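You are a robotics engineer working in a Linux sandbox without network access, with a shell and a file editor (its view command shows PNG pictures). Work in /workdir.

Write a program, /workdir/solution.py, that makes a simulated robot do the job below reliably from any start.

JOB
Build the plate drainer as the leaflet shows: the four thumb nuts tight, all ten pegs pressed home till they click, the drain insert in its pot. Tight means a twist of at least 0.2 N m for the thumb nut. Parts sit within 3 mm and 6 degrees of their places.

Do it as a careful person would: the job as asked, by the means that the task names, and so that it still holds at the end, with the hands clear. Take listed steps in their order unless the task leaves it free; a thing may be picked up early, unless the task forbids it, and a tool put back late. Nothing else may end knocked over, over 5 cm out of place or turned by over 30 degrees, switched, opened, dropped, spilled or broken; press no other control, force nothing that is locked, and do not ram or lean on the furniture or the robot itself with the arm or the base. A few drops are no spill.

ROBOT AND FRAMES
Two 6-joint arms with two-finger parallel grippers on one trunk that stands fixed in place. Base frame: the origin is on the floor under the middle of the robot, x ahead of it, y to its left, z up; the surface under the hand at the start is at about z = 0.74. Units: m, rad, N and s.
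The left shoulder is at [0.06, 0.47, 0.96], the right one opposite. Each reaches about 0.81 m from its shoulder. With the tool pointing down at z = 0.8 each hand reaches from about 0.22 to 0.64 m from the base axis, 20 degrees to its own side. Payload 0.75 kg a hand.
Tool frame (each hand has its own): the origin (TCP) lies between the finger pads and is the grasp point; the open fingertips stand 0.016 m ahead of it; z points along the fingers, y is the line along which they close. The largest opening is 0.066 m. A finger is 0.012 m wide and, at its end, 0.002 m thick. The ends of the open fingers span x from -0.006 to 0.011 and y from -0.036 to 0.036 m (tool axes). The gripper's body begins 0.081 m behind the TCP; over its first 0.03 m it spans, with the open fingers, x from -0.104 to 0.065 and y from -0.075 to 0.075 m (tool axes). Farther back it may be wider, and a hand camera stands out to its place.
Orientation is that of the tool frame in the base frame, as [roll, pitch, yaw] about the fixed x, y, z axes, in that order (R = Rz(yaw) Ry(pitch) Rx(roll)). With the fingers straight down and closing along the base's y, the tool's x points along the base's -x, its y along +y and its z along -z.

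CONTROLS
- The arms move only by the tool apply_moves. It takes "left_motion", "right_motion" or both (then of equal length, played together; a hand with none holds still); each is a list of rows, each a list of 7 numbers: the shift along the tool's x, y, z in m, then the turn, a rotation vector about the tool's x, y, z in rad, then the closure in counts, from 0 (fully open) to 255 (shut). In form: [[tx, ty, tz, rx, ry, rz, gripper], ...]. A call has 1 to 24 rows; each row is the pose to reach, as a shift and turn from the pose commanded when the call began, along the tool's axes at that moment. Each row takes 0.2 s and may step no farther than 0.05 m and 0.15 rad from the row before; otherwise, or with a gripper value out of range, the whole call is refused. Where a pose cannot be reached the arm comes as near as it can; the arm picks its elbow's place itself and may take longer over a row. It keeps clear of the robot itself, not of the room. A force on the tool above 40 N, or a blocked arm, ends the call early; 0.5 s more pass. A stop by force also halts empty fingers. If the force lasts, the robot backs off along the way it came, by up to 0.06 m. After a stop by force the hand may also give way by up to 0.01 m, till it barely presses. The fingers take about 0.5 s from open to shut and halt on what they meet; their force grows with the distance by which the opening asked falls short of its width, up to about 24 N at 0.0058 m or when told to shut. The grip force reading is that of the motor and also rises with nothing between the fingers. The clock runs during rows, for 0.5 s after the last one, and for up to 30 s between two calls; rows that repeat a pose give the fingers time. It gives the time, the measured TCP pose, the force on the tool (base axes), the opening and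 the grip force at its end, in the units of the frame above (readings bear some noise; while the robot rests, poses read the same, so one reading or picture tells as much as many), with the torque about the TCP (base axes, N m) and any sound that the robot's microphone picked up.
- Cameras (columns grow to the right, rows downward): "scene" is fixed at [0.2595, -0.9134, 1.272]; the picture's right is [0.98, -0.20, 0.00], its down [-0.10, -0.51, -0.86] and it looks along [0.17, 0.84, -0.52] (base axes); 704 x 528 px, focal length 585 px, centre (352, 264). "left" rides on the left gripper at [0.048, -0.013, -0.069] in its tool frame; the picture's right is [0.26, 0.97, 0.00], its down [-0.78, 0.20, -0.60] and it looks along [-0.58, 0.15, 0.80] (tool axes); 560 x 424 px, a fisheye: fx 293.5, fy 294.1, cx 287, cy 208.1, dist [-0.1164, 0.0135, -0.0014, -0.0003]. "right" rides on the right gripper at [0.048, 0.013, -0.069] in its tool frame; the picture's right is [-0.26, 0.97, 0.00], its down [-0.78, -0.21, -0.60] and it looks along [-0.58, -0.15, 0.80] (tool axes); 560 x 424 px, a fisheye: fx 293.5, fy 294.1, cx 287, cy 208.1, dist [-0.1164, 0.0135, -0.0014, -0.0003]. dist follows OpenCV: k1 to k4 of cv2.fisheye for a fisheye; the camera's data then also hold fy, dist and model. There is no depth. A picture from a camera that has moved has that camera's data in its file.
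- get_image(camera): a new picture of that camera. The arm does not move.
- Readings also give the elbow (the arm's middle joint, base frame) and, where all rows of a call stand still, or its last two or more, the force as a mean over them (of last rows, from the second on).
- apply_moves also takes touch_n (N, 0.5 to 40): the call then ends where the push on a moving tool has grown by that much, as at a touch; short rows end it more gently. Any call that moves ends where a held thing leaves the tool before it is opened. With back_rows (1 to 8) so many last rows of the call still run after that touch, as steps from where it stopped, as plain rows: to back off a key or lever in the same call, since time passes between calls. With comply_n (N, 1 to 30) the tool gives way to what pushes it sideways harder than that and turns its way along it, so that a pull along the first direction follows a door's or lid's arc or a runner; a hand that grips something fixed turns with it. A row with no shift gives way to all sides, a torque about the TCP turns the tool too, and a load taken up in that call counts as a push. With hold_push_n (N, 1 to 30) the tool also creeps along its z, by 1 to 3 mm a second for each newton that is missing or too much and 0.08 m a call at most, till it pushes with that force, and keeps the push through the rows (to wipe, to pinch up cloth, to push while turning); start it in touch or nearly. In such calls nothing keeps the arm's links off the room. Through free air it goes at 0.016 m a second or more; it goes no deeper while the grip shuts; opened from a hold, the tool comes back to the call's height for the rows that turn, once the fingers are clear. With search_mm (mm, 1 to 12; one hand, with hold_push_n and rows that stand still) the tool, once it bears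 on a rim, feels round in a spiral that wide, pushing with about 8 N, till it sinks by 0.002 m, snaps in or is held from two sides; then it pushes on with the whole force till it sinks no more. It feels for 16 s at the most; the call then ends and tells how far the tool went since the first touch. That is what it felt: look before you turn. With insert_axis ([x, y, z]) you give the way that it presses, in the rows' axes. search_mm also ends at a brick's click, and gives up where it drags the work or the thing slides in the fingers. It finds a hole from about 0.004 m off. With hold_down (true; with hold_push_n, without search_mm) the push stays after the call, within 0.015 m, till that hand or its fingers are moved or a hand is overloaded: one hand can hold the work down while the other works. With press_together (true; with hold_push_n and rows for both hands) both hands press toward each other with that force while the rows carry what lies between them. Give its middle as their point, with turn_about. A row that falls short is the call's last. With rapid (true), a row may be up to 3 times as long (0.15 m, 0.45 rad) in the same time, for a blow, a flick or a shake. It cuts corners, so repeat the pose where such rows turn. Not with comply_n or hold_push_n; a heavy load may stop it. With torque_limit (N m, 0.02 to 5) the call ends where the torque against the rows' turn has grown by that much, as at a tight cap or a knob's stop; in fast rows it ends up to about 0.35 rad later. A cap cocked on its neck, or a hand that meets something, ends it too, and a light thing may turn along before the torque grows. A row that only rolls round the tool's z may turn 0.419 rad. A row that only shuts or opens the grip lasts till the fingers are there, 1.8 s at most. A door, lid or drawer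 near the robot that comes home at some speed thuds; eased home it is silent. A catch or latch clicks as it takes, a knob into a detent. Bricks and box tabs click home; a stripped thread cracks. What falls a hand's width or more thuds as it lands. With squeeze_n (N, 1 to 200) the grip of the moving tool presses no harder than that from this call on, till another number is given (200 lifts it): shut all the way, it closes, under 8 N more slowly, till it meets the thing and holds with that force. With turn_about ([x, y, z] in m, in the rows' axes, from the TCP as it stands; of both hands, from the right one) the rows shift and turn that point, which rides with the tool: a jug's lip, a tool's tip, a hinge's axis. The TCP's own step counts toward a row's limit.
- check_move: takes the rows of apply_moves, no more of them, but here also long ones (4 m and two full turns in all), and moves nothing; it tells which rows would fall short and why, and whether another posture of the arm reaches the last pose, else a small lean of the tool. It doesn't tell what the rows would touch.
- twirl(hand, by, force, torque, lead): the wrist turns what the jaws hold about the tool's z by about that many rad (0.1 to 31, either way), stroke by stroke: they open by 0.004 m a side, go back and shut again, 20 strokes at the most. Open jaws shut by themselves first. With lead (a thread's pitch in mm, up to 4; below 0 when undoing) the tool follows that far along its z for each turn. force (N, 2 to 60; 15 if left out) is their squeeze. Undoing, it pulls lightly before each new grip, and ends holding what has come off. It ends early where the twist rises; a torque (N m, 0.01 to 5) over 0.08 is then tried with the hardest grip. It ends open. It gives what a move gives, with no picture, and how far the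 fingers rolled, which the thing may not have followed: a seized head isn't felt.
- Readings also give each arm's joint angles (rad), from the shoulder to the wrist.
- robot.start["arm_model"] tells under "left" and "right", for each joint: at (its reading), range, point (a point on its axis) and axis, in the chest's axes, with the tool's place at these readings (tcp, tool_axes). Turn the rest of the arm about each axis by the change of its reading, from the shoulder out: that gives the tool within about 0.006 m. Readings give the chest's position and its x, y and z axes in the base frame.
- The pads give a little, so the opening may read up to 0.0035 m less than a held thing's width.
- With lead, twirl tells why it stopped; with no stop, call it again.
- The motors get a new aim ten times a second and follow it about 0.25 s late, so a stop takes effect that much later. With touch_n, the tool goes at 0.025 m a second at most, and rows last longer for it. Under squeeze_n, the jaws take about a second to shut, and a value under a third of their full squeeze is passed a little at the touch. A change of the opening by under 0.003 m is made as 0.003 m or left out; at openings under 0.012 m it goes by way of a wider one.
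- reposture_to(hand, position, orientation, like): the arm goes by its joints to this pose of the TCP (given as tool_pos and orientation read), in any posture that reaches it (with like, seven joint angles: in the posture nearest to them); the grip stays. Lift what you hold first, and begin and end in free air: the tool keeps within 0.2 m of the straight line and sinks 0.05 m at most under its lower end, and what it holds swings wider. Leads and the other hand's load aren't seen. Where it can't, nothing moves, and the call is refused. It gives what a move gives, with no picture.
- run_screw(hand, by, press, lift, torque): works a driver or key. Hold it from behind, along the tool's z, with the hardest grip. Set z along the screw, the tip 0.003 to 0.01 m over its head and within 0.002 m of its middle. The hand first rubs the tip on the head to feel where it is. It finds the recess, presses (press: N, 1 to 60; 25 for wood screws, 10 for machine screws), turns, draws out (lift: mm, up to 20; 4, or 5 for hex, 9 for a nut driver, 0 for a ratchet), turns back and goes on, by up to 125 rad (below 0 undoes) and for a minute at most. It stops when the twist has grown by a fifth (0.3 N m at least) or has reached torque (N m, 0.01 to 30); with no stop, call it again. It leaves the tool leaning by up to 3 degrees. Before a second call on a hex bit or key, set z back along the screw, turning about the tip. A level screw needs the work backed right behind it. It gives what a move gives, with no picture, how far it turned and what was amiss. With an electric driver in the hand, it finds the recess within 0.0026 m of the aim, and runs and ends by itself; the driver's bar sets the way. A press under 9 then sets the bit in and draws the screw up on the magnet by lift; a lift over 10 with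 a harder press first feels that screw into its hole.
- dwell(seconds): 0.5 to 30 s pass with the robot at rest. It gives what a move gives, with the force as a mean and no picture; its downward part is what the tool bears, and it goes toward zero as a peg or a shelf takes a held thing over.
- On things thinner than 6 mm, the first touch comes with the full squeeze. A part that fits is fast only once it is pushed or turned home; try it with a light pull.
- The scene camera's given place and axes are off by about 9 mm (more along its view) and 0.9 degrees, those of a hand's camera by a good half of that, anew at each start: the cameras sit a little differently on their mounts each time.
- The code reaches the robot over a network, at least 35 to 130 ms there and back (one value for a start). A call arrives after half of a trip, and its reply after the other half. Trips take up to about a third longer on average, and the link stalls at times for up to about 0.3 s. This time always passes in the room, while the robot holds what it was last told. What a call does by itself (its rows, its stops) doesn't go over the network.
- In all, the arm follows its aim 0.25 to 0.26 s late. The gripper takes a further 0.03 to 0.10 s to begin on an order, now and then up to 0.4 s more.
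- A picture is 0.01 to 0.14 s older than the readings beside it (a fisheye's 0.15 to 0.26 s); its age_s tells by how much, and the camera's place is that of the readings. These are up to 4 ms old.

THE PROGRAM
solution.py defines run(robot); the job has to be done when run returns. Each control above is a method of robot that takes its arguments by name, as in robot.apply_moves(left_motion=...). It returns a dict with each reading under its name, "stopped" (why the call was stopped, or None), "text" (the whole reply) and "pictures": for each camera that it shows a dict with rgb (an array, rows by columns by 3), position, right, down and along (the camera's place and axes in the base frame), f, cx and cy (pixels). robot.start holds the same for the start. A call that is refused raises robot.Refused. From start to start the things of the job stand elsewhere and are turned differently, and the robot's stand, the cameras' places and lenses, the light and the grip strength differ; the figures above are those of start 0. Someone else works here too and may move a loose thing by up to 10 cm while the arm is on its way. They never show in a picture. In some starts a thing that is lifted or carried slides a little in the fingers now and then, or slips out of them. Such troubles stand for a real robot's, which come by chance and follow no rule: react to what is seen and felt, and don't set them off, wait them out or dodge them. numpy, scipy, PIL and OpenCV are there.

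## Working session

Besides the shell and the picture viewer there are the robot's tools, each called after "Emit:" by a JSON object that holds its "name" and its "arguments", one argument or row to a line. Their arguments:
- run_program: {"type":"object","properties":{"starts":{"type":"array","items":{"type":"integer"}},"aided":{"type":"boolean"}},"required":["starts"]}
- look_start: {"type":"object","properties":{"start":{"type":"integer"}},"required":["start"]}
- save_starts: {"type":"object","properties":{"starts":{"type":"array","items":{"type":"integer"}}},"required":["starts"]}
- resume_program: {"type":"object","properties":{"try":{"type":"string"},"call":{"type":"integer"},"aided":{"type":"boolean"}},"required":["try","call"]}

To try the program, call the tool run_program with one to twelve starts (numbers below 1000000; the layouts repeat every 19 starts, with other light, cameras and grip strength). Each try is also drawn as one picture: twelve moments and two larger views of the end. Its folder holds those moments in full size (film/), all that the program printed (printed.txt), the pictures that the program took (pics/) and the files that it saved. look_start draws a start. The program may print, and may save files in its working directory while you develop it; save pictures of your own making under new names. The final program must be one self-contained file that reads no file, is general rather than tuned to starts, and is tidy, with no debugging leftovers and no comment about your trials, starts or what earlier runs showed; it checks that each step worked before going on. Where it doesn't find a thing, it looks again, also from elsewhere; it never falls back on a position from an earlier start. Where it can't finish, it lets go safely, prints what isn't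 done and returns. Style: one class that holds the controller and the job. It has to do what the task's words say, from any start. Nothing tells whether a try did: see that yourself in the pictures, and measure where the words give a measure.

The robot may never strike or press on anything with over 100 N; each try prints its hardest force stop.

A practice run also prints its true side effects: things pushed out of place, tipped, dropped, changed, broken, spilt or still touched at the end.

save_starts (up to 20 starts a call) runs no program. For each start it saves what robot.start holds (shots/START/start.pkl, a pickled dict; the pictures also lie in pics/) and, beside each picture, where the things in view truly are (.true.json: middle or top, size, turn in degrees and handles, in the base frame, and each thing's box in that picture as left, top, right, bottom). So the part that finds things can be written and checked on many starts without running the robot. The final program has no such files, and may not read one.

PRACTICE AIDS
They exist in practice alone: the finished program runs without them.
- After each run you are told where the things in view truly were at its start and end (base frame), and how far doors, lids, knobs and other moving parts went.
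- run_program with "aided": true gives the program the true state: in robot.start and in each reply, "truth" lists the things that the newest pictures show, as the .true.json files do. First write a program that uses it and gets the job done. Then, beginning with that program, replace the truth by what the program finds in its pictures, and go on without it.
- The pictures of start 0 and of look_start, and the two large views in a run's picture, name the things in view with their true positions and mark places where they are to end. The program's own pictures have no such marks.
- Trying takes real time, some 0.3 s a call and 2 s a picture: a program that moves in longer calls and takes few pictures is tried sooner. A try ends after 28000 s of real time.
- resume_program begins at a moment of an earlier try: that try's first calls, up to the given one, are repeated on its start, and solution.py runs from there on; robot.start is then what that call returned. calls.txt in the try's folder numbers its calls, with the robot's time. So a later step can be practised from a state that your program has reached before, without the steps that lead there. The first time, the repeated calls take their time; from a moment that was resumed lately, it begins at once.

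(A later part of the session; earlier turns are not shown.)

```bash
cd /workdir && cat src/c_vision.py
```

```text
# ---------------------------------------------------------------- pictures

# Per look: the colour mix whose step locates an edge, and log-colour mixes
# in one of which the inside has to exceed the outside by about one.
LOOKS = {
    "grey": ((-1, 0, 1), [(-6.7, 0, 6.7)]),
    "green": ((-1, 1, 0), [(-8.3, 8.3, 0)]),
    "hole": ((-1, 0, 0), [(-5, 0, 0)]),
    "bright": ((0.3, 0.3, 0.4), [(0, 0, 5)]),
    "wood": (None, [(10, 0, -10), (2.5, 0, 0)]),
    "pale": (None, [(-5, 0, 10)]),
    "white": (None, [(-10, 0, 10), (0, 0, 3)]),
    "any": (None, []),
}


def pixels(lens, points):
    """Where points in a fisheye camera's frame fall in its picture."""
    off_axis = np.hypot(points[..., 0], points[..., 1]) + 1e-12
    angle = np.minimum(np.arctan2(off_axis, points[..., 2]), 1.5)
    square = angle * angle
    k = lens["dist"]
    scale = angle * (1 + square * (k[0] + square * (k[1] + square * (k[2] + square * k[3]))))
    scale /= off_axis
    return np.stack([lens["cx"] + lens["f"] * scale * points[..., 0],
                     lens["cy"] + lens["fy"] * scale * points[..., 1]], -1)


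def sample(image, places, border=0):
    return cv2.remap(image, places.astype(np.float32), None, cv2.INTER_LINEAR,
                     borderMode=cv2.BORDER_CONSTANT, borderValue=border)


def outline(part, seen_from, spacing):
    """Points along a piece's silhouette in the camera's frame, with outward normals."""
    corners = carry(seen_from, part.points)
    ranges = size(corners)
    sights = corners / ranges[:, None]
    middle = unit(sights.mean(0))
    across = unit(np.array([middle[2], 0, -middle[0]]))
    plane = sights @ np.c_[across, np.cross(middle, across)]
    plane /= np.maximum(sights @ middle, 0.05)[:, None]
    first = cv2.convexHull(plane.astype(np.float32), returnPoints=False)[:, 0]
    second = np.roll(first, -1)
    lengths = size(sights[second] - sights[first]) + 1e-9
    ends = np.cumsum(lengths)
    count = int(np.clip(ends[-1] / spacing, 12, 240))
    along = (np.arange(count) + 0.5) * ends[-1] / count
    side = np.searchsorted(ends, along)
    rest = (ends[side] - along) / lengths[side]
    first, second = first[side], second[side]
    near, far = rest / ranges[first], (1 - rest) / ranges[second]
    points = (near[:, None] * corners[first] + far[:, None] * corners[second])
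    normals = unit(np.cross(sights[first], sights[second]))
    return points / (near + far)[:, None], -normals * np.sign(normals @ middle)[:, None]


def paint(image, lens, seen_from, part, value, margin=2):
    """Fills a piece's silhouette."""
    if carry(seen_from, part.points)[:, 2].max() > 0:
        points, normals = outline(part, seen_from, 0.02)
        border = pixels(lens, unit(points) + normals * margin / lens["f"])
        cv2.fillPoly(image, [np.round(border).astype(np.int32)], float(value))


def cover_up(view, things, lift=0.0):
    """Marks where things lie in a view, each piece by the height of its top; round things so much higher."""
    view.cover = view.hand.copy()
    layers = [(carry(thing.pose, part.points)[:, 2].max() + lift * (thing.kind in ROUND),
               inverse(view.camera) @ thing.pose, part)
              for thing in things for part in SHAPES[thing.kind] if part.solid]
    for top, seen_from, part in sorted(layers, key=lambda layer: layer[0]):
        paint(view.cover, view.lens, seen_from, part, top)
    np.maximum(view.cover, view.hand, out=view.cover)


def edge_profiles(view, parts, pose, reach):
    """How much like its edge the picture looks across each visible point of the outline."""
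    seen_from = inverse(view.camera) @ pose
    focal = view.lens["f"]
    steps = np.arange(-reach - 3, reach + 4) / focal
    found = []
    for index, part in enumerate(parts):
        if not part.look:
            continue
        if part.facing:
            centre = carry(seen_from, part.points.mean(0))
            if -part.facing * unit(centre) @ seen_from[:3, 2] < 0.25:
                continue
        points, normals = outline(part, seen_from, 4 / focal)
        world = carry(view.camera, points)
        sights = unit(points)
        places = pixels(view.lens, sights[:, None] + steps[:, None] * normals[:, None])
        cover = sample(view.cover, places, 9.0)
        shown = cover[:, reach + 3] < world[:, 2] + 0.004
        if not shown.any():
            continue
        colour = sample(view.rgb, places[shown])
        sums = np.cumsum(np.pad(colour, ((0, 0), (1, 0), (0, 0))), 1)
        inside, outside = (sums[:, 3:-4] - sums[:, :-7]) / 3, (sums[:, 7:] - sums[:, 4:-3]) / 3
        drop = colour[:, 2:-4] - colour[:, 4:-2]
        locate, tests = LOOKS[part.look]
        strength = size(drop) / 1.7 if locate is None else np.maximum(drop @ locate, 0)
        strength /= (inside + outside).mean(-1) / 2 + 15
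        if tests:
            strength *= np.clip(np.inner(np.log((inside + 6) / (outside + 6)), tests).max(-1), 0, 1)
        strength *= cover[shown][:, 3:-3] < 5
        turned = normals[shown] @ view.camera[:3, :3].T * (focal / size(points[shown]))[:, None]
        slopes = np.c_[turned, np.cross(world[shown] - pose[:3, 3], turned)]
        found.append((strength, slopes, np.full(len(slopes), part.weight),
                      np.full(len(slopes), index), places[shown][:, 3:-3]))
    return found


def best_edges(strength, expected, spread):
    """Per profile, the strongest edge near the expected offset: its offset and its certainty."""
    reach = strength.shape[1] // 2
    offsets = np.arange(-reach + 1, reach)
    before, here, after = strength[:, :-2], strength[:, 1:-1], strength[:, 2:]
    peaks = here * ((here >= before) & (here > after))
    best = np.argmax(peaks * np.exp(-0.5 * ((offsets - expected[:, None]) / spread) ** 2), 1)
    rows = np.arange(len(best))
    before, here, after = before[rows, best], here[rows, best], after[rows, best]
    fine = np.clip(0.5 * (after - before) / np.maximum(2 * here - before - after, 1e-6), -0.5, 0.5)
    peak = peaks[rows, best]
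    return offsets[best] + fine, peak ** 2 / (peak ** 2 + 0.05 ** 2)


def lever(arm):
    """Restates a nudge about one point as a nudge about another that lies so far from it."""
    return np.block([[np.eye(3), np.cross(np.eye(3), arm).T], [np.zeros((3, 3)), np.eye(3)]])


def fit(parts, pose, views, doubt, reaches=(10, 6, 4), about=None):
    """Fits a shape's pose to the edges in some views, from a guess with the given doubt."""
    spread = lever(np.zeros(3) if about is None else about - pose[:3, 3]) / np.array(doubt)[:, None]
    guess, prior = pose, spread.T @ spread
    result = Record(pose=pose, score=0.0, count=0, info=prior, scores=np.zeros(len(parts)))
    for stage, reach in enumerate(reaches):
        found = [row for view in views for row in edge_profiles(view, parts, pose, reach)]
        if not found:
            return result
        strength, slopes, weight, index, places = (np.concatenate(column) for column in zip(*found))
        step, earlier = np.zeros(6), gap(guess, pose)
        last = stage == len(reaches) - 1
        for spread in np.geomspace(reach * 0.7, 1.5 if last else reach * 0.3, 5):
            offset, certainty = best_edges(strength, slopes @ step, spread)
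            for _ in range(2):
                miss = offset - slopes @ step
                trust = weight * certainty / (1 + (2 * miss / spread) ** 2) ** 2 / spread ** 2
                info = slopes.T * trust @ slopes
                step = np.linalg.solve(info + prior, slopes.T @ (trust * offset) - prior @ earlier)
        pose = nudged(pose, step)
    miss = offset - slopes @ step
    match = certainty * np.exp(-0.5 * (miss / 1.2) ** 2)
    counts = np.bincount(index, minlength=len(parts))
    return Record(pose=pose, score=match @ weight / weight.sum(), count=len(match), info=info + prior,
                  scores=np.bincount(index, match, len(parts)) / np.maximum(counts, 1))


def best_fit(parts, guesses, views, doubt, reaches=(10, 6, 4), about=None, enough=1.0):
    """The best of the fits from several guesses, or the first that is good enough."""
    best = Record(score=-1.0, count=0)
    for guess in guesses:
        best = max(best, fit(parts, guess, views, doubt, reaches, about), key=lambda result: result.score)
        if best.score > enough:
            break
    return best


def flatten(view, image, height, xs, ys):
    """A picture as seen from straight above, on a level plane; rows run along x."""
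    grid = np.stack(np.broadcast_arrays(xs[:, None], ys[None, :], height), -1)
    places = pixels(view.lens, carry(inverse(view.camera), grid))
    return sample(image, places), sample(view.cover, places, 9.0) < height


def tint(view, mix):
    return (np.log(view.rgb + 6) @ np.float32(mix)).astype(np.float32)


def box_kernel(length, width, yaw, cell, span):
    reach = np.arange(-span, span + 1) * cell
    along = reach[:, None] * np.cos(yaw) + reach * np.sin(yaw)
    across = reach * np.cos(yaw) - reach[:, None] * np.sin(yaw)
    kernel = (np.clip((length / 2 - np.abs(along)) / cell + 0.5, 0, 1)
              * np.clip((width / 2 - np.abs(across)) / cell + 0.5, 0, 1))
    return kernel.astype(np.float32)


def under(image, kernel):
    return cv2.filter2D(image.astype(np.float32), -1, kernel, borderType=cv2.BORDER_CONSTANT)


def spot_base(view, around, span, swing):
    """The likeliest level pose, if any, of the grey base on the wooden top near a guess."""
    cell = 0.004
    steps = np.arange(-0.2 - span, 0.2 + span, cell)
    xs, ys = around[0, 3] + steps, around[1, 3] + steps
    warmth, shown = flatten(view, tint(view, (1, 0, -1)), TABLE + 0.008, xs, ys)
    if shown.sum() < 500:
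        return []
    dazzled = flatten(view, view.rgb[..., 0], TABLE + 0.008, xs, ys)[0] > 240
    grey = np.clip(np.percentile(warmth[shown], 75) - warmth - 0.15, 0, 0.3) * (shown & ~dazzled)
    near = (np.abs(steps) < span)[:, None] & (np.abs(steps) < span)
    best, place = 0.08, []
    for yaw in heading(around[:, 0]) + np.arange(-swing, swing + 0.01, 0.04):
        inner, edge, outer = (box_kernel(0.335 + more, 0.170 + more, yaw, cell, 52)
                              for more in (-0.05, 0, 0.035))
        means = [under(grey, band) / (under(shown, band) + 0.15 * band.sum())
                 for band in (edge - 0.8 * inner, outer - edge)]
        score = (means[0] - means[1]) * near
        i, j = np.unravel_index(score.argmax(), score.shape)
        if score[i, j] > best:
            best, place = score[i, j], [frame((xs[i], ys[j], TABLE), rot(UP * yaw))]
    return place


def find_fingers(views, mount):
    """Where the open fingers are seen, against where the camera's given mount would put them."""
    stack = np.array([view.rgb for view in views])
    warmth = np.square(np.maximum(stack[..., :1] - stack[..., 2:], 1))
    steady = [Record(lens=views[0].lens, rgb=(stack * warmth).sum(0) / warmth.sum(0), camera=mount,
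                     cover=np.maximum(views[0].blank, -0.034))]
    guesses = [shift(*place) for place in product((-0.007, 0, 0.007), (-0.004, 0.004), (-0.007, 0, 0.007))]
    return best_fit(finger_shape(0.066), guesses, steady, [0.008] * 3 + [0.006] * 3, (16, 8, 4)).pose
```

```bash
cd /workdir && cat src/d_find.py src/e_plan.py
```

```text
# ---------------------------------------------------------------- finding things

CELL = 0.003
XS, YS = np.arange(0.15, 0.85, CELL), np.arange(-0.72, 0.72, CELL)
WARM, GREEN, COOL, PALE = (1, 0, -1), (-0.8, 1, -0.2), (-1, 0, 1), (-1, 1, 0)
DARK, BRIGHT = (-1, 0, 0), (0, 0.3, 0)

# How things stand out from above: tint, height, length, width, and the band round them.
# Under DARK, the length is that between the two stud holes.
SIGNS = {
    "pot": [(GREEN, 0.785, 0.075, 0.075, 0.030), (GREEN, 0.760, 0.060, 0.060, 0.030),
            (GREEN, 0.776, 0.065, 0.065, 0.030)],
    "peg": [(GREEN, 0.827, 0.009, 0.009, 0.008), (GREEN, 0.752, 0.011, 0.011, 0.008),
            (GREEN, 0.850, 0.009, 0.009, 0.008), (GREEN, 0.784, 0.011, 0.011, 0.008)],
    "nut": [(GREEN, 0.753, 0.018, 0.018, 0.012), (GREEN, 0.787, 0.018, 0.018, 0.012)],
    "rail": [(DARK, 0.767, 0.208, 0.006, 0.006), (DARK, 0.758, 0.208, 0.006, 0.006),
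             (WARM, 0.759, 0.240, 0.030, 0.010)],
    "bearer": [(DARK, 0.757, 0.090, 0.006, 0.006), (DARK, 0.766, 0.090, 0.006, 0.006),
               (WARM, 0.755, 0.128, 0.028, 0.010)],
    "insert": [(COOL, 0.750, 0.040, 0.040, 0.015), (COOL, 0.756, 0.100, 0.012, 0.015)],
    "board": [(BRIGHT, 0.750, 0.310, 0.200, 0.020), (PALE, 0.750, 0.310, 0.200, 0.020)],
}


def top_view(views, mix, height):
    """The tint of a level plane as all views together show it, and where it is shown."""
    total, weights = np.zeros((2, len(XS), len(YS)), np.float32)
    for view in views:
        x, y, z = view.camera[:3, 3]
        rows, columns = np.abs(XS - x) < 0.42, np.abs(YS - y) < 0.42
        image, shown = flatten(view, tint(view, mix), height, XS[rows], YS[columns])
        ranges = (XS[rows, None] - x) ** 2 + (YS[columns] - y) ** 2 + (z - height) ** 2
        weight = shown * (z - height) ** 2 / ranges ** 2 * (ranges < 0.25)
        total[np.ix_(rows, columns)] += weight * image
        weights[np.ix_(rows, columns)] += weight
    return total / (weights + 1e-3), weights > 0.5


def patches(image, shown, length, width, band, count):
    """Places and headings of the plain oblongs that stand out most on all their sides."""
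    best, headings = np.zeros((2,) + image.shape)
    span = int((np.hypot(length, width) / 2 + 2 * band) / CELL)
    steps = np.arange(-span, span + 1)
    layers = np.dstack([shown, image * shown, image ** 2 * shown])
    for yaw in np.arange(0, np.pi, 0.016 / length) if length > width else [0.0]:
        inner = box_kernel(length, width, yaw, CELL, span)
        area, inside, square = np.moveaxis(under(layers, inner / inner.sum()), -1, 0)
        inside, square = inside / (area + 1e-4), square / (area + 1e-4)
        drops = []
        for turn, sides in ((0, (length + 2 * band, width)), (np.pi / 2, (length, width + 2 * band))):
            flanks = box_kernel(*sides, yaw, CELL, span) - inner
            ahead = steps[:, None] * np.cos(yaw + turn) + steps * np.sin(yaw + turn) > 0
            for flank in (flanks * ahead, flanks * ~ahead):
                seen, total = np.moveaxis(under(layers[..., :2], flank / flank.sum()), -1, 0)
                drops.append((inside * seen - total) / (seen + 0.05))
        score = np.average(np.sort(drops, 0), 0, (3, 3, 1, 0)) * np.clip(2 * area - 0.4, 0, 1)
        if length > width:
            score /= 1 + 8 * np.sqrt(np.abs(square - inside ** 2))
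        headings[score > best] = yaw
        np.maximum(best, score, out=best)
    found = []
    while len(found) < count and best.max() > 0.01:
        i, j = np.unravel_index(best.argmax(), best.shape)
        yaw = headings[i, j]
        found.append((XS[i], YS[j], yaw))
        along = (XS[:, None] - XS[i]) * np.cos(yaw) + (YS - YS[j]) * np.sin(yaw)
        across = (YS - YS[j]) * np.cos(yaw) - (XS[:, None] - XS[i]) * np.sin(yaw)
        best[(np.abs(along) < 0.6 * length + 0.005) & (np.abs(across) < 0.6 * width + 0.005)] = 0
    return found


def likely_places(views, count, mix, height, length, width, band):
    image, shown = top_view(views, mix, height)
    if not shown.any():
        return []
    if mix is DARK:
        holes = np.array(patches(image, shown, width, width, band, 80)).reshape(-1, 3)
        return [(*(one + other)[:2] / 2, heading(one - other)) for index, one in enumerate(holes)
                for other in holes[:index] if abs(size(one - other) - length) < 0.0045][:count + 25]
    if mix not in (PALE, BRIGHT):
        image = np.maximum(image, np.median(image[shown]))
    return patches(image, shown, length, width, band, count + 8)


def postures(kind, x, y, yaw, height):
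    """The ways in which a part may lie at a place, the usual one first."""
    facing = rot(UP * yaw)
    if kind in ("bearer", "rail"):
        return [frame((x, y, height), facing @ rot((roll, pitch, 0))) @ shift(z=-0.008)
                for roll, pitch in [(0, 0), (0, 0.1), (0, -0.1), (0.4, 0), (-0.4, 0)]] + [
            frame((x, y, height), facing @ rot((side * np.pi / 2, 0, 0))) for side in (1, -1)]
    if kind == "board":
        return [frame((x, y, TABLE + 0.005), facing)]
    if kind == "insert" and height > 0.753:
        return [frame((x, y, 0.758), facing @ rot(UP * end) @ rot((0, 1.75, 0))) for end in (0, np.pi)]
    if kind == "pot" and 0.77 < height < 0.78:
        return [frame((x, y, height), rot(UP * a) @ rot((0, np.pi / 2, 0))) for a in np.arange(0, 6.2, np.pi / 8)]
    if kind == "peg" and height < 0.8:
        return [frame((x, y, height), rot(UP * a) @ rot((0, np.pi / 2 + slope, 0))) @ shift(z=-0.034)
                for slope in (0, -0.45 if height > 0.77 else 0.4) for a in np.arange(0, 6.2, np.pi / 12)]
    seen_at = {"insert": -0.048, "peg": 0.034, "nut": 0.002, "pot": height - 0.785}[kind]
    tilts = {"nut": [(0.7, 8), (np.pi / 2, 16), (np.pi, 1)], "peg": []}.get(kind, [(0.25, 8)])
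    return [frame((x, y, height + 0.004 * (tilt > 1)), rot(tilt * np.array([np.cos(a), np.sin(a), 0])))
            @ shift(z=-seen_at) for tilt, count in [(0, 1)] + tilts for a in np.arange(count) * 2 * np.pi / count]


def views_of(views, point, count):
    """The views that show a point from nearest."""
    shown = []
    for view in views:
        seen = carry(inverse(view.camera), point)
        cover = sample(view.cover, pixels(view.lens, seen)[None, None], 9.0)[0, 0]
        if seen[2] > 0 and cover < point[2] + 0.02:
            shown.append(view)
    return sorted(shown, key=lambda view: size(view.camera[:3, 3] - point))[:count]


def best_posture(kind, guesses, views):
    """The best fit from several guesses. Lying level is preferred where it fits about as well."""
    def attempt(guess, level, reaches):
        tilt = 0.002 if kind == "board" else 0.01 if level else 0.1 if kind in ("rail", "peg") else 0.2
        doubt = [0.008, 0.008, 0.0004 if kind == "board" else 0.005, tilt, tilt, 0.1 + tilt]
        result = fit(SHAPES[kind], guess, views, doubt, (24, 14, 8, 4) if kind == "pot" else reaches)
        return result.score - 0.04 * (not level), level, result

    trials = [attempt(guesses[0], True, (9, 5, 4))] if lean(guesses[0]) < 0.01 else []
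    for guess in guesses * (kind != "board"):
        merit = max((trial[0] for trial in trials), default=0)
        if merit > 0.76 or (len(trials) == 2 and merit < 0.12 and lean(guesses[0]) < 0.01):
            break
        trials.append(attempt(guess, False, (9, 5, 4)))
    for merit, level, result in sorted(trials, key=lambda trial: -trial[0])[:4]:
        if 0.2 < merit and max(trial[0] for trial in trials) < 0.7:
            trials.append(attempt(result.pose, level, (18, 10, 6, 4)))
    return max(trials, key=lambda trial: trial[0])[2]


def overlaps(thing, point):
    """Whether a point is too near to a thing to be the middle of another."""
    along = np.clip(carry(inverse(thing.pose), point)[0], *np.array([-1, 1]) * SKINS[thing.kind][:, 0].max())
    return size(point - carry(thing.pose, [along * (thing.kind not in ROUND), 0, 0])) < 0.013


def discover(kind, count, views, known, ground, enough):
    """Up to so many new things of a kind that fit well enough, given those that are known and the ground."""
    def open_ground(place):
        return ground[cells(np.array(place))] < TABLE + 0.04

    def is_new(result):
        x, y, _ = place = result.pose[:3, 3]
        if kind == "board":
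            return 0.3 < x < 0.68 and abs(y) > 0.15 and all(y * other.pose[1, 3] < 0 for other in found)
        return (result.count > 20 and underside(kind, result.pose) > TABLE - 0.006 and open_ground(place)
                and not any(overlaps(other, place) for other in known + found if other.kind in HOLDS))

    found, doubtful = [], []
    for sign in SIGNS[kind]:
        for view in views:
            cover_up(view, known + found, 0.1)
        for x, y, yaw in likely_places(views, count, *sign):
            if not open_ground((x, y)):
                continue
            near = views_of(views, np.array([x, y, sign[1]]), 5)
            result = best_posture(kind, postures(kind, x, y, yaw, sign[1]), near)
            if result.score > (0.45 if kind == "peg" else 0.56 if kind in ROUND else 0.66) and is_new(result):
                found.append(Record(kind=kind, pose=result.pose, seat=None))
                if len(found) == count:
                    return found
            else:
                doubtful.append(result)
    for result in sorted(doubtful, key=lambda result: -result.score):
        if len(found) < count and result.score > enough and is_new(result):
            found.append(Record(kind=kind, pose=result.pose, seat=None))
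    return found


def table_bounds(views, middle):
    """How far ahead the wooden top begins, and the line on which the leaflet stands at its back."""
    warmth = top_view(views, WARM, TABLE)[0]
    rises, xs = warmth[4:] - warmth[:-4], XS[2:-2]
    edge = xs[np.argmax(np.median(rises[:, np.abs(YS - middle) < 0.3], 1) * (xs < 0.42))]
    behind = np.abs(xs - edge - 0.4) < 0.05
    sides = middle + np.linspace(-0.15, 0.15, 6)
    feet = [xs[np.argmin(np.median(rises[:, np.abs(YS - y) < 0.03], 1) * behind)] for y in sides]
    slope, start = siegelslopes(feet, sides)
    return edge, slope, start


# ---------------------------------------------------------------- planning

GRID = 0.002
GRID_X, GRID_Y = np.meshgrid(np.arange(0, 1, GRID), np.arange(-0.8, 0.8, GRID), indexing="ij")
FINGERS = np.vstack([skin([part], 0.003 if part.look else 0.009) for part in finger_shape(1e-6)])
BODY = skin([piece(block(0.066, 0.15, 0.026, (-0.007, 0, -0.09))),
             piece(block(0.071, 0.05, 0.041, (-0.0755, 0, -0.1145))),
             piece(block(0.039, 0.05, 0.021, (0.0455, 0, -0.0815))),
             piece(block(0.078, 0.07, 0.127, (-0.003, 0, -0.1665)))], 0.015)

# Where each kind may be held: width between the pads, roll and height of the grip on the part,
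# how far out on the fingers it may lie, tilts of the hand (below zero the camera is low),
# shifts along a bar, and whether the part can be seated from there.
TILTS = (0, 0.26, -0.26, 0.52, -0.52, -0.75)
STEEP = tuple(side * tilt for tilt in (0.66, 0.85, 1.1, 1.35, 1.6, 1.9, 2.2) for side in (1, -1))
BAR_HOLDS = [(0.017, roll, 0.006, (0.010, 0.013), TILTS, (0, 0.02, -0.02), False) for roll in (np.pi / 2, -np.pi / 2)]
HOLDS = {
    "bearer": [(0.026, 0, 0.002, (0.010, 0.013), TILTS, (0, 0.02, -0.02), True)] + BAR_HOLDS,
    "rail": [(0.028, 0, 0.002, (0.009, 0.013), TILTS, (0, 0.025, -0.025), True)] + BAR_HOLDS,
    "nut": [(0.0256, 0, 0.002, (0.0105, 0.013), (0,), (0,), True),
            (0.0256, 0, 0.002, (0.0105, 0.013), TILTS[1:5] + STEEP, (0,), False)],
    "peg": [(0.0116, 0, 0.031, (0.003, 0.013), TILTS[:5] + (-0.68,), (0,), True),
            (0.0116, 0, 0.031, (0.013, 0.0145), (-0.87, -0.97, -1.08), (0,), False),
            *[(0.01, 0, height, (0.0125,), (-1.3, -1.57, -1.85), (0,), False) for height in (0.01, -0.02)]],
    "pot": [(0.056, 0, 0.028, (0.0,), TILTS, (0,), True), (0.056, 0, 0.01, (0.0,), STEEP[2:], (0,), False)],
    "insert": [(0.015, 0, 0.042, (0.008, 0.013), TILTS + (-0.95,), (0,), True)]
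    + [(0.007, 0, height, (0.01,), STEEP[2:], (0,), False) for height in (-0.02, 0.005)],
}

# Per kind: the lean from which it falls back upright, and the level patch that it needs.
FOOTING = {"bearer": (0.87, 0.14, 0.038), "rail": (0.87, 0.25, 0.04), "nut": (0.9, 0.022, 0.022),
           "peg": (0.0, 0.11, 0.025), "pot": (0.3, 0.07, 0.07), "insert": (0.3, 0.062, 0.062)}


def cells(points):
    return (np.clip((points[..., 0] / GRID + 0.5).astype(int), 0, GRID_X.shape[0] - 1),
            np.clip(((points[..., 1] + 0.8) / GRID + 0.5).astype(int), 0, GRID_X.shape[1] - 1))


def disc(radius):
    return cv2.getStructuringElement(cv2.MORPH_ELLIPSE, (2 * round(radius / GRID) + 1,) * 2)


def relief(ground, things):
    """The height of everything on the table, as it is and with margins round it."""
    heights = ground.copy()
    for thing in things:
        points = carry(thing.pose, SKINS[thing.kind])
        np.maximum.at(heights, cells(points), points[:, 2])
    heights = cv2.morphologyEx(heights, cv2.MORPH_CLOSE, np.ones((3, 3)))
    return Record(heights=heights, tight=cv2.dilate(heights, disc(0.002)),
                  easy=cv2.dilate(heights, disc(0.006)), wide=cv2.dilate(heights, disc(0.016)))


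def lenient(land, give):
    """A relief with next to no margins, whose low ledges count as so much lower."""
    ledges = np.where(land.heights < TABLE + 0.02, np.maximum(land.heights - give, TABLE), land.tight)
    return Record(tight=ledges, easy=land.tight, wide=land.easy - 0.005)


def clearance(heights, poses, points):
    """For each pose, how high its lowest point stays over the relief."""
    world = points @ poses[:, :3, :3].transpose(0, 2, 1) + poses[:, None, :3, 3]
    return (world[..., 2] - heights[cells(world)]).min(1)


def fingers(opening):
    return FINGERS + np.outer(np.sign(FINGERS[:, 1]), (0, opening / 2, 0))


def wrist_strain(stretch, uprightness):
    """The cost of a long reach and of a leaning hand."""
    cost = (np.maximum(stretch - 0.53, 0) / 0.035) ** 2 + 400 * np.maximum(stretch - 0.584, 0) + 3 * (1 - uprightness)
    return np.where((stretch < 0.595) & (stretch > 0.15) & (uprightness > 0.44), cost, np.inf)


def strain(arm, poses):
    """The cost of holding each tool pose; infinite where it is out of reach."""
    joints, stretch = backward(inverse(arm.root) @ poses)
    _, shoulder, elbow, forearm, wrist, roll = (joints - arm.offsets).T
    cost = (wrist_strain(stretch, -poses[:, 2, 2]) + (np.maximum(0.6 - wrist, 0) / 0.25) ** 2
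            + 0.5 * forearm ** 2 + 0.03 * roll ** 2)
    return np.where((shoulder < 1.15) & (elbow < 2.9) & (np.abs(forearm) < 2) & (wrist > 0.25)
                    & (wrist < 2.05) & (np.abs(roll) < 2.8), cost, np.inf)


def cheapest(arm, poses, opening, land, extra=0.0):
    """The cost and the index of the best tool pose that is in reach and touches nothing."""
    cost = strain(arm, poses) + extra
    points = fingers(opening)
    best = (np.inf, 0)
    for index in np.argsort(cost):
        if not cost[index] < best[0]:
            break
        pose = poses[index:index + 1]
        if clearance(land.wide, pose, BODY)[0] > 0.008 and clearance(land.tight, pose, points)[0] > 0:
            best = min(best, (cost[index] + 1.5 * (clearance(land.easy, pose, points)[0] < 0.001), index))
    return best


def grips(kind):
    """The tool poses, in a part's frame, in which the hand may hold it."""
    for width, roll, height, depths, tilts, shifts, seats in HOLDS[kind]:
        for tilt, depth, along, spare in product(tilts, depths, shifts, (0.018, 0.01)):
            tool = (spin(x=roll) @ shift(along, 0, height) @ spin(y=tilt) @ frame(axes=DOWN)
                    @ shift(0 if kind == "nut" and seats else -0.004, 0, -depth))
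            yield Record(tool=tool, width=width, opening=min(width + spare, 0.066), seats=seats,
                         tilt=tilt, family=(roll, tilt, height),
                         cost=(depth > depths[0]) * 0.7 + (spare < 0.018) * 0.7 + abs(along) * 25 + (tilt > 0) * 0.3
                         + (kind == "peg") * 8 * max(-tilt - 0.52, 0))


def turnings(kind):
    """The turns about a part's own axis that leave it the same."""
    return np.array([spin(z=yaw) for yaw in np.arange(0, 6.28, np.pi / 12 if kind in ROUND else np.pi)])


GRIPS = {kind: list(grips(kind)) for kind in HOLDS}
TURNINGS = {kind: turnings(kind) for kind in HOLDS}


def ways(arms, kind, pose, land, choice, cramped=False):
    """For each arm and each family of the chosen grips, the cheapest way to hold a part at a pose.

    The hand may come at a low part leaning sideways, and in a cramped place with one finger
    right at its flank: the pads turn and centre it as they shut.
    """
    slants = (0, 0.14, -0.14, 0.28, -0.28) if kind in ("bearer", "rail", "nut") else (0,)
    slacks = np.array(list(product(slants, (0, 1, -1) if cramped else (0,))))
    leans = np.array([shift(z=0.01) @ spin(x=slant) @ shift(z=-0.01) for slant, _ in slacks])
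    turned, best = TURNINGS[kind], {}
    for arm in arms:
        for grip in choice(arm):
            key = (arm.name, grip.family)
            if key in best and best[key].cost <= grip.cost + best[key].strain:
                continue
            leans[:, 1, 3] = 0.01 * np.sin(slacks[:, 0]) + slacks[:, 1] * (
                (grip.opening - grip.width) / 2 + (0.001 if kind == "peg" else -0.001))
            tools = ((turned @ grip.tool)[:, None] @ leans).reshape(-1, 4, 4)
            cost, index = cheapest(arm, pose @ tools, grip.opening, land, np.tile(np.abs(slacks) @ (8, 1), len(turned)))
            if cost + grip.cost < (best[key].cost if key in best else np.inf):
                best[key] = Record(arm=arm, grip=grip, tool=tools[index], cost=cost + grip.cost,
                                   strain=strain(arm, pose @ tools[index:index + 1])[0],
                                   held=inverse(turned[index // len(slacks)] @ grip.tool))
    return sorted(best.values(), key=lambda way: way.cost)


def endings(arms, kind, goal, land):
    """Per arm, the grips with which a part can be seated at a goal, each with the cost of that added.

    A peg may also be taken steeply by its cap, and then be swivelled into one of those grips.
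    """
    found = {arm.name: [] for arm in arms}
    for arm, grip in product(arms, GRIPS[kind]):
        if grip.seats:
            cost = cheapest(arm, goal @ TURNINGS[kind] @ grip.tool, grip.width + 0.008, land)[0]
        else:
            swivels = kind == "peg" and grip.tilt > -1.2
            cost = min((other.cost + 3 for other in found[arm.name] if swivels), default=np.inf)
        if cost < np.inf:
            found[arm.name].append(Record(**{**vars(grip), "cost": grip.cost + 1.5 * cost}))
    return {name: sorted(some, key=lambda grip: grip.cost) for name, some in found.items()}


def route(arm, goal, land, points):
    """A way to a tool pose, straight in the joints and lifted as far as the relief asks."""
    start, end = backward(inverse(arm.root) @ np.array([arm.pose, goal]))[0]
    trial = forward(np.linspace(start, end, 12))
    rows = sum(max(size(step[:3]) / 0.04, size(step[3:]) / 0.13) for step in map(gap, trial, trial[1:]))
    count = int(rows) + 1
    poses = arm.root @ forward(np.linspace(start, end, 3 * count + 1))
    need = poses[:, 2, 3] + np.maximum(0.018 - clearance(land.wide, poses, points), 0)
    need = maximum_filter1d(need, 5)
    poses[:, 2, 3] = np.minimum(np.maximum.accumulate(need), np.maximum.accumulate(need[::-1])[::-1])
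    for pose in poses:
        wrist = pose[:3, 3] - HAND * pose[:3, 2] - arm.root[:3, 3]
        room = np.sqrt(max(0.597 ** 2 - wrist[2] ** 2, 0.01))
        pose[:2, 3] -= wrist[:2] * max(1 - room / size(wrist[:2]), 0)
    return [*poses[::3], goal]


def level_spots(land, allowed, length, width, yaw):
    """Well spread places where a patch of this size lies level: x, y, height, and how cramped each is."""
    heights = np.where(allowed, land.heights, 9.0).astype(np.float32)[::2, ::2]
    span = int(np.hypot(length, width) / (4 * GRID)) + 1
    patch = disc(length / 4) if length == width else (box_kernel(length, width, yaw, 2 * GRID, span) > 0.5)
    top, bottom = (extreme(heights, patch.astype(np.uint8)) for extreme in (cv2.dilate, cv2.erode))
    level = (top - bottom < 0.0025) & (top < TABLE + 0.045)
    margin = np.minimum(cv2.distanceTransform(level.astype(np.uint8), cv2.DIST_L2, 3) * 2 * GRID, 0.05)
    blocks = margin[:245, :399].reshape(35, 7, 57, 7).transpose(0, 2, 1, 3).reshape(35, 57, 49)
    rows, columns = np.nonzero(blocks.max(-1) > 0)
    inner = blocks.argmax(-1)[rows, columns]
    i, j = 7 * rows + inner // 7, 7 * columns + inner % 7
    return np.c_[GRID_X[2 * i, 2 * j], GRID_Y[2 * i, 2 * j], top[i, j], 3 * (1 - margin[i, j] / 0.05) ** 2]


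def rough_strain(arm, spots, tools):
    """For each spot and each tool pose relative to it, the part of the strain that needs no joints."""
    wrists = tools[:, :3, 3] - HAND * tools[:, :3, 2] - arm.root[:3, 3]
    return wrist_strain(size(spots[:, None, :3] + wrists), -tools[:, 2, 2])


def attitudes(thing):
    """How a part may be put down: its axes when let go and once it has settled, and a cost."""
    axes, axis = thing.pose[:3, :3], thing.pose[:3, 2]
    tilt = np.arccos(np.clip(axis[2], -1, 1))
    righting = unit(np.cross(axis, UP))
    upright = rot(righting * tilt) @ axes
    limit = FOOTING[thing.kind][0]
    found = [(rot(righting * (tilt - left)) @ axes, upright, 5 * left)
             for left in (0, limit / 2, limit) if limit > 0 and left < tilt + 0.01]
    return found + [(axes, axes, 0.0)] * bool(tilt > limit)


def staging(arms, thing, takes, ends, land, allowed):
    """Ways to put a part down elsewhere, the most promising first.

    They are ranked by how well the grips that are to follow could then take it.
    """
    kind, plans = thing.kind, []
    for axes, settled, handicap in attitudes(thing):
        lying = lean(settled) > 0.1
        length, width = (0.13, 0.06) if lying and kind in ("pot", "insert") else FOOTING[kind][1:]
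        axis = settled[:, 2] if lying and kind in ROUND else settled[:, 0]
        follow = {arm.name: [grip for grip in ends[arm.name] if grip.opening > grip.width + 0.012 or kind == "pot"]
                  for arm in arms}
        if lying and kind != "peg":
            follow = {arm.name: [grip for grip in GRIPS[kind] if grip.cost < 0.5 and abs(grip.tilt) < 1.15]
                      for arm in arms}
            handicap += 12
        spots = None
        for yaw in np.arange(0, 6.28, np.pi / 8):
            if spots is None or length > width:
                spots = level_spots(land, allowed, length, width, heading(axis) + yaw)
            released, rested = (resting(kind, (0, 0), rot(UP * yaw) @ some, 0) for some in (axes, settled))
            put = np.array([rough_strain(take.arm, spots, (released @ inverse(take.held))[None])[:, 0] + take.cost
                            for take in takes])
            then = np.full(len(spots), 30.0)
            for arm in arms:
                families = {grip.family: grip for grip in follow[arm.name][::-1]}
                for grip in families.values():
                    tools = rested @ TURNINGS[kind][::2 if kind in ROUND else 1] @ grip.tool
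                    tools = tools[np.abs(tools[:, 2, 1]) < 0.3]
                    if len(tools):
                        then = np.minimum(then, rough_strain(arm, spots, tools).min(1) + grip.cost)
            total = put + then + handicap + spots[:, 3] + 3 * size(spots[:, :2] - thing.pose[:2, 3])
            for index in np.argsort(total, None)[:150]:
                take, spot = np.unravel_index(index, total.shape)
                if total[take, spot] < np.inf:
                    there = shift(*spots[spot, :3])
                    plans.append(Record(rank=total[take, spot], take=takes[take], released=there @ released,
                                        rested=there @ rested, direct=handicap < 12,
                                        cost=total[take, spot] - put[take, spot] - then[spot] + takes[take].cost))
    return sorted(plans, key=lambda plan: plan.rank)
```

```bash
cd /workdir && sed -n 1,380p src/f_job.py
```

```text
# ---------------------------------------------------------------- the job

# The left hand's poses for the survey: x, y, z, yaw and tilt in degrees. The right mirrors them.
SURVEY = [(0.27, 0.15, 1.03, 0, 0), (0.40, 0.15, 1.00, 0, 0), (0.50, 0.15, 0.92, -20, 15),
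          (0.42, 0.15, 0.90, -75, 25), (0.42, 0.19, 0.93, -140, 10), (0.42, 0.36, 0.97, -70, 10),
          (0.56, 0.40, 1.00, 0, 10), (0.56, 0.30, 0.98, 60, 0), (0.47, 0.15, 0.93, 80, -15),
          (0.47, 0.17, 0.93, 130, -28), (0.36, 0.30, 0.93, 20, 0), (0.42, 0.42, 1.02, 0, 0),
          (0.28, 0.40, 1.03, 0, 0)]
COUNTS = {"pot": 1, "peg": 10, "nut": 4, "rail": 2, "bearer": 2, "insert": 1, "board": 2}

# How far each joint stays from its aim while its angle falls, rests or rises: of itself,
# and per metre of the lever on which the hand's weight pulls at it.
LAG = np.array([[2.4, 0.7, 6.2, 2.0, 4.0, 3.3], [0, -2.8, -0.5, 0, 0.2, 0],
                [-2.6, -6.4, -7.2, -2.0, -3.6, -3.8]]) / 1000
SAG = np.array([[0, shoulder, 0.021, 0.075, 0.06, 0] for shoulder in (0.091, 0.057, 0.022)])
STIFFNESS = np.array([100.0, 250.0, 230.0, 40.0, 130.0, 10.0])
DEAD = np.array([1.0, 1.2, 2.0, 3.0, 3.0, 3.0]) / 1000
ROLL_LIMIT = 2.85

# Where a part is tried on its seat, each time after a fresh look: outward from the shoulder, and across.
PECKS = np.array([(0, 0), (0, 0), (-0.7, 0), (0.7, 0), (0, 0.7), (0, -0.7), (0, 0), (-1.4, 0), (1.4, 0),
                  (0, 1.4), (0, -1.4), (-2.2, 0), (2.2, 0), (0, 0)]) / 1000


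def seats():
    """Where each part goes on the base, in the leaflet's order, and how deep it sinks to get there."""
    def seat(name, kind, u, v, z, depth, yaw=0.0):
        return Record(name=name, kind=kind, pose=shift(u, v, z) @ spin(z=yaw), depth=depth)

    (left, far), (right, near) = STUDS[0], STUDS[3]
    middle, rows = (left + right) / 2, (("far", far), ("near", near))
    sides = (("right", right), ("left", left))
    return ([seat(f"{side} bearer", "bearer", u, 0, 0.014, 0.042, np.pi / 2) for side, u in sides]
            + [seat(f"{row} rail", "rail", middle, v, 0.031, 0.026) for row, v in rows]
            + [seat(f"{row} {side} nut", "nut", u, v, 0.047, 0.008) for side, u in sides for row, v in rows]
            + [seat(f"peg {number} of the {row} row", "peg", middle + u, v, 0.069, 0.0135)
               for row, v in rows for number, u in enumerate(PEG_HOLES, 1)]
            + [seat("pot", "pot", RING, 0, 0.046, 0.011), seat("insert", "insert", RING, 0, 0.059, 0.077)])


def raised(pose, height):
    return shift(z=height) @ pose


def between(start, goals, step, turn):
    """Evenly spaced poses along straight lines through the goals."""
    path = []
    for goal in goals:
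        whole = gap(start, goal)
        count = int(max(size(whole[:3]) / step, size(whole[3:]) / turn)) + 1
        path += [nudged(start, whole * (index + 1) / count) for index in range(count)]
        start = goal
    return path


def eased(start, path):
    """A path with a gentle start and a gentle end."""
    path = [nudged(start, gap(start, path[0]) * 0.35)] + path
    return path[:-1] + [nudged(path[-2], gap(*path[-2:]) * share) for share in (0.6, 0.88, 1)]


def hand_tilt(in_hand):
    """How far the hand is tilted against the axis of a part that lies so in it."""
    return np.arctan2(in_hand[0, 2], -in_hand[2, 2])


def outside_base(pose, points):
    """How far points lie outside the footprint of a base that stands at a pose."""
    return (np.abs(carry(inverse(pose), points)[..., :2]) - (0.1675, 0.085)).max(-1)


class DrainerJob:
    """Controls both arms and builds the drainer."""

    def __init__(self, robot):
        self.robot = robot
        self.arms = [Record(name=name, side=side, shoulder=shift(0.06, side * 0.47, 0.96),
                            root=shift(0.06, side * 0.47, 0.96), offsets=np.zeros(6), mount=None,
                            learned=np.zeros((3, 6)), opening=0.066, held=None, in_step=False)
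                     for name, side in (("left", 1), ("right", -1))]
        self.things, self.open_seats = [], seats()
        self.base = self.place = self.edge = self.allowed = None
        self.ground = np.full(GRID_X.shape, TABLE + 0.13)
        self.heard = ""
        self.read(robot.start)
        for arm in self.arms:
            arm.command = arm.reading

    # ------------------------------------------------------------ moving

    def read(self, reply):
        self.heard += str(reply.get("heard", ""))
        for arm in self.arms:
            axes = Rotation.from_euler("xyz", reply[arm.name + "_orientation"]).as_matrix()
            arm.reading = frame(reply[arm.name + "_tool_pos"], axes)
            arm.joints = backward(inverse(arm.shoulder) @ arm.reading)[0][0]
            arm.pose = arm.root @ forward(arm.joints + arm.offsets)[0]
            arm.width = reply[arm.name + "_grip_width"]
            arm.twist = -np.dot(reply[arm.name + "_ft_torque"], arm.pose[:3, 2])
            if arm.held:
                arm.held.pose = arm.pose @ arm.in_hand
        return reply

    def reposture(self, arm, pose):
        """Goes to a pose by the joints, after which the commanded pose is known exactly."""
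        joints = backward(inverse(arm.root) @ pose)[0][0] - arm.offsets
        command = arm.shoulder @ forward(joints - self.lag(arm, joints, np.ones(6, int)))[0]
        with suppress(self.robot.Refused):
            self.read(self.robot.reposture_to(
                hand=arm.name, position=command[:3, 3].tolist(),
                orientation=Rotation.from_matrix(command[:3, :3]).as_euler("xyz").tolist()))
            arm.command, arm.in_step = command, True

    def play(self, rows, **options):
        """Plays rows of six numbers per arm. Tells whether they all ran.

        Here and below, an InterruptedError names a part that is no longer where it was thought to be.
        """
        motions = {}
        for arm, steps in rows:
            counts = round(255 * (1 - arm.opening / 0.066))
            motions[arm.name + "_motion"] = [[*map(float, step), counts] for step in steps]
        reply = self.read(self.robot.apply_moves(**motions, **options))
        done = not reply["stopped"] and "short by" not in reply["text"]
        for arm, steps in rows:
            arm.command = arm.command @ twist(steps[-1]) if done else arm.reading
        for arm in self.arms:
            arm.in_step &= done
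            if arm.held and arm.width < arm.hold.width - 0.0055:
                thing, arm.held = arm.held, None
                raise InterruptedError(thing)
        return done

    def send(self, plans):
        """Takes each arm through its commanded poses, in as many calls as that needs."""
        paths = [(arm, between(arm.command, commands, 0.049, 0.148)) for arm, commands in plans]
        count = max(len(path) for _, path in paths)
        paths = [(arm, path + path[-1:] * (count - len(path))) for arm, path in paths]
        return all(self.play([(arm, [gap(np.eye(4), inverse(arm.command) @ pose)
                                     for pose in path[first:first + 20]]) for arm, path in paths])
                   for first in range(0, count, 20))

    @staticmethod
    def lag(arm, joints, way):
        """How far the joints will stay from their aims, each falling (0), resting (1) or rising (2)."""
        levers = -leverage(joints, shift(z=-0.1))[2]
        return (LAG + arm.learned + SAG * levers)[way, np.arange(6)]

    def learn(self, arm, gain):
        """Takes over a share of the lag that was not foreseen in a move through free air."""
        aim = backward(inverse(arm.shoulder) @ arm.command)[0][0]
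        error = np.clip(arm.joints - aim - self.lag(arm, arm.joints, arm.way), -0.006, 0.006)
        arm.learned[arm.way, np.arange(6)] += gain * error * (arm.way != 1)
        arm.learned[1] = (arm.learned[0] + arm.learned[2]) / 2

    def steer(self, arm, poses, push=0.0):
        """The commands that make a soft arm pass through true poses and end with a downward push."""
        passed, arm.way, aims = arm.joints, np.ones(6, int), []
        for joints in backward(inverse(arm.root) @ np.array(poses))[0] - arm.offsets:
            moved = np.abs(joints - passed) > DEAD
            arm.way = np.where(moved, np.where(joints > passed, 2, 0), arm.way)
            passed = np.where(moved, joints, passed)
            aims.append(joints - self.lag(arm, joints, arm.way))
        if push:
            aims[-1] = aims[-1] - push * leverage(joints, np.eye(4))[2] / STIFFNESS
        return list(arm.shoulder @ forward(aims))

    def move(self, arm, goals, step=0.01, push=0.0, wait=1):
        """Moves the tool along straight lines."""
        path = between(arm.pose, goals, step, 0.135)
        commands = self.steer(arm, eased(arm.pose, path) if step > 0.02 else path, push)
        return self.send([(arm, commands + commands[-1:] * wait)])

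    def jog(self, arm, turn, rows=1, brace=0.0):
        """Turns some joints by so much. Friction holds the others, which may be braced for a push."""
        arm.way = 1 + np.sign(turn).astype(int)
        steps = arm.joints + np.outer(np.r_[1:rows + 1, rows] / rows, turn)
        steps[-2:] -= brace * (turn == 0) * leverage(arm.joints, arm.in_hand)[2] / STIFFNESS
        return self.send([(arm, list(arm.shoulder @ forward(steps - self.lag(arm, steps[-1], arm.way))))])

    def bow(self, arm, depth, brace=0.0):
        """Lowers or raises the held part by the shoulder alone, which keeps closest to its line."""
        shoulder = -depth / leverage(arm.joints, arm.in_hand)[2, 1]
        return self.jog(arm, np.eye(6)[1] * shoulder, int(abs(depth) / 0.005) + 1, brace)

    def move_both(self, paths):
        plans = [(arm, self.steer(arm, path)) for arm, path in zip(self.arms, paths)]
        return self.send([(arm, commands + commands[-1:]) for arm, commands in plans])

    def settle(self, arm, goal, within):
        """Moves to a pose in free air, and corrects what is left over."""
        for _ in range(3):
            if not self.move(arm, [goal]):
                break
            self.learn(arm, 0.2)
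            if size(arm.pose[:2, 3] - goal[:2, 3]) < within:
                break

    def grip(self, arm, opening):
        """Sets the fingers, with the arm at ease where it is."""
        arm.opening = min(opening, 0.066)
        return self.send([(arm, self.steer(arm, [arm.pose]))]) and self.fingers_there(arm)

    def fingers_there(self, arm):
        if arm.opening and abs(arm.width - arm.opening) > 0.004:
            return self.play([(arm, [np.zeros(6)])])
        return True

    def land(self, without=None):
        return relief(self.ground, [thing for thing in self.things if thing is not without])

    def travel(self, arm, goal):
        """Goes to a tool pose over everything on the way, once the other arm has made room."""
        other = self.arms[arm is self.arms[0]]
        if size(other.pose[:2, 3] - other.root[:2, 3]) > 0.3:
            self.park(other)
        return self.cross(arm, goal)

    def cross(self, arm, goal):
        if not arm.in_step:
            self.reposture(arm, arm.pose)
        points = [BODY, fingers(max(arm.width, arm.opening))[::3]]
        if arm.held:
            points.append(carry(arm.in_hand, SKINS[arm.held.kind][::5]))
        return self.move(arm, route(arm, goal, self.land(arm.held), np.vstack(points)), step=0.044)

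    def park(self, arm):
        self.cross(arm, frame((0.29, arm.side * 0.42, 1.02), pointing(0)))

    # ------------------------------------------------------------ seeing

    def picture(self, arm):
        picture = self.robot.get_image(camera=arm.name)["pictures"][arm.name]
        rgb = cv2.GaussianBlur(picture["rgb"].astype(np.float32), (0, 0), 0.7)
        lens = {key: picture[key] for key in ("f", "fy", "cx", "cy", "dist")}
        rows, columns = np.indices(rgb.shape[:2])
        inside = np.hypot(columns - lens["cx"], rows - lens["cy"]) < 0.945 * lens["f"]
        blank = np.where(np.pad(inside[2:-2, 2:-2], 2), -9, 9).astype(np.float32)
        given = frame(picture["position"], squared([picture[key] for key in ("right", "down", "along")]))
        return Record(arm=arm, lens=lens, rgb=rgb, blank=blank, given=given, reading=arm.reading, width=arm.width)

    @staticmethod
    def register(view):
        """Works out where a view's camera truly was, and what the fingers hide in it."""
        arm = view.arm
        view.joints = backward(inverse(arm.shoulder) @ view.given @ inverse(arm.given_mount))[0][0]
        view.camera = arm.root @ forward(view.joints + arm.offsets)[0] @ arm.mount
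        view.hand = view.blank.copy()
        for part in finger_shape(view.width):
            paint(view.hand, view.lens, inverse(arm.mount), part, 9, 3)
        view.cover = view.hand
        return view

    def look(self, arm):
        return self.register(self.picture(arm))

    def survey(self, swerve):
        """Pictures of the whole table from both hands."""
        def pose(arm, x, y, z, yaw, tilt):
            return frame((x, arm.side * y, z), pointing(arm.side * np.radians(yaw + swerve), np.radians(tilt)))

        for arm in self.arms[::-1]:
            self.reposture(arm, pose(arm, *SURVEY[0]))
        views = []
        for stop in SURVEY:
            self.move_both([between(arm.pose, [pose(arm, *stop)], 0.04, 0.135) for arm in self.arms])
            views += [self.picture(arm) for arm in self.arms]
        return views

    def calibrate(self, views):
        """Finds the base, and the errors of both arms and their cameras from how they see it."""
        for arm in self.arms:
            own = [view for view in views if view.arm is arm]
            given = np.mean([inverse(view.reading) @ view.given for view in own], 0)
            arm.given_mount = frame(given[:3, 3], squared(given[:3, :3].T))
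            arm.fingers = find_fingers(own, arm.given_mount)
            arm.mount = inverse(arm.fingers) @ arm.given_mount
        base, near = None, [view for view in views if abs(view.reading[1, 3]) < 0.38]
        wide, narrow = ([0.015] * 3 + [0.05] * 3, (20, 12, 6, 4)), ([0.004] * 3 + [0.015] * 3, (10, 6, 4))
        for manner, enough in ((wide, 0.68), (wide, 0.64), (narrow, 0.6)):
            sightings = []
            for view in map(self.register, near):
                if base is None:
                    guesses = spot_base(view, frame((0.52, 0, TABLE), rot(-UP * np.pi / 2)), 0.14, 0.4)
                else:
                    guesses = [shift(x, y) @ base for x, y in AROUND * 0.018 * (manner is wide)]
                result = best_fit(SHAPES["base"], guesses, [view], *manner, enough=enough + 0.05 * (manner is wide))
                if result.score > enough and result.count > 120:
                    sightings.append((view, result))
            if not sightings:
                return
            base = self.adjust(sightings)
        for view in views:
            self.register(view)
        if all(sum(view.arm is arm for view, _ in sightings) > 2 for arm in self.arms):
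            self.base = Record(kind="base", pose=base, seat=None)

    def adjust(self, sightings):
        """Fits joint offsets, camera mounts and shoulder places so that all sightings of the base agree."""
        middle = np.median([result.pose for _, result in sightings], 0)
        start = frame((*middle[:2, 3], TABLE), rot(UP * heading(middle[:, 0])))
        doubt = np.r_[0.02, 0.012, 0.015, 0.05, 0.04, 0.05, [0.006] * 3, [0.008] * 3, [0.003] * 6]
        weights = []
        for view, result in sightings:
            swing = lever(result.pose[:3, 3] - view.camera[:3, 3]) * ([0.0004] * 3 + [0.0015] * 3)
            weights.append(np.linalg.cholesky(np.linalg.inv(np.linalg.inv(result.info) + swing @ swing.T)).T)

        def misfit(values):
            base, misses = nudged(start, np.r_[values[36:38], 0, 0, 0, values[38]]), []
            for arm, own in zip(self.arms, values[:36].reshape(2, 18)):
                arm.offsets, arm.root = own[:6], arm.shoulder @ twist(own[12:])
                arm.mount = inverse(twist(own[6:12])) @ arm.given_mount
                misses += [own / doubt, gap(twist(own[6:12]), arm.fingers) / [7e-4, 7e-4, 1e-3, 3e-3, 4e-3, 3e-3]]
            tools = forward([view.joints + view.arm.offsets for view, _ in sightings])
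            for (view, result), tool, weight in zip(sightings, tools, weights):
                camera = view.arm.root @ tool @ view.arm.mount
                misses.append(weight @ gap(result.pose, view.camera @ inverse(camera) @ base))
            return np.concatenate(misses)

        values = np.concatenate([np.r_[arm.offsets, gap(np.eye(4), arm.fingers), np.zeros(6)]
                                 for arm in self.arms] + [np.zeros(3)])
        for loss in ("soft_l1", "cauchy"):
            values = least_squares(misfit, values, x_scale=0.01, loss=loss, f_scale=1.5, ftol=1e-4).x
        misfit(values)
        return nudged(start, np.r_[values[36:38], 0, 0, 0, values[38]])

    def take_stock(self, views):
        """Finds the parts, and chooses the place to work at."""
        self.things = [self.base]
        self.map_table(views)
        for kind, count in COUNTS.items():
            self.things += discover(kind, count, views, self.things, self.ground, 0.4)
        self.map_table(views)
        self.place = self.work_place()

    def map_table(self, views):
        """Maps the table with what stands fixed on and about it."""
        pegs = [thing.pose[:3, 3] for thing in self.of_kind("peg")]
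        middle = np.median(pegs, 0)[1] + 0.305 if pegs else self.base.pose[1, 3]
        self.edge, slope, foot = table_bounds(views, middle)
        ahead, aside = GRID_X - self.edge, GRID_Y - middle
        leaflet = np.clip(1.9 * (GRID_X - foot - slope * GRID_Y + 0.003), 0, 0.26) * (np.abs(aside) < 0.225)
        basket = 0.15 * ((ahead > 0.265) & (aside < -0.49))
        stand = 0.1 * (GRID_X < 0.195)
        holders = np.zeros(GRID_X.shape)
        for x, y, _ in pegs:
            holders[(np.abs(GRID_X - x) < 0.013) & (np.abs(GRID_Y - y) < 0.024)] = 0.034
        self.ground = TABLE + np.maximum.reduce([leaflet, basket, stand, holders])
        self.allowed = (ahead > 0.015) & (ahead < 0.45) & (np.abs(aside) < 0.58) & (self.ground == TABLE)

    def of_kind(self, kind):
        return [thing for thing in self.things if thing.kind == kind]

    def loose(self):
        """The parts that are not yet fitted and can be put anywhere."""
        return [thing for thing in self.things if thing.kind in HOLDS and thing.kind != "peg" and not thing.seat]

    def sight(self, thing, view, doubt, reaches=(10, 6, 4)):
        """Fits a known thing anew in a view."""
        cover_up(view, [other for other in self.things if other is not thing and other.kind != "board"])
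        return fit(SHAPES[thing.kind], thing.pose, [view], doubt, reaches)

    def sight_base(self, view):
        """The base's pose as this view has it. What lies on the base is moved along with it."""
        result = self.sight(self.base, view, [0.003, 0.003, 0.0018, 0.005, 0.005, 0.02], (14, 8, 4))
        if result.score < 0.6:
            view.cover = view.hand
            guesses = [self.base.pose] + spot_base(view, self.base.pose, 0.11, 0.4) * (not view.arm.held)
            cover_up(view, [thing for thing in self.things if thing.kind in HOLDS])
            others = [fit(SHAPES["base"], guess, [view], [0.01, 0.01, 0.002, 0.01, 0.01, 0.05], (24, 12, 6, 4))
                      for guess in guesses]
            result = max([result] + [other for other in others if other.count > 100], key=lambda some: some.score)
            if result.score < 0.5:
                return None
        self.shift_base(result.pose)
        return result.pose

    def shift_base(self, pose):
```

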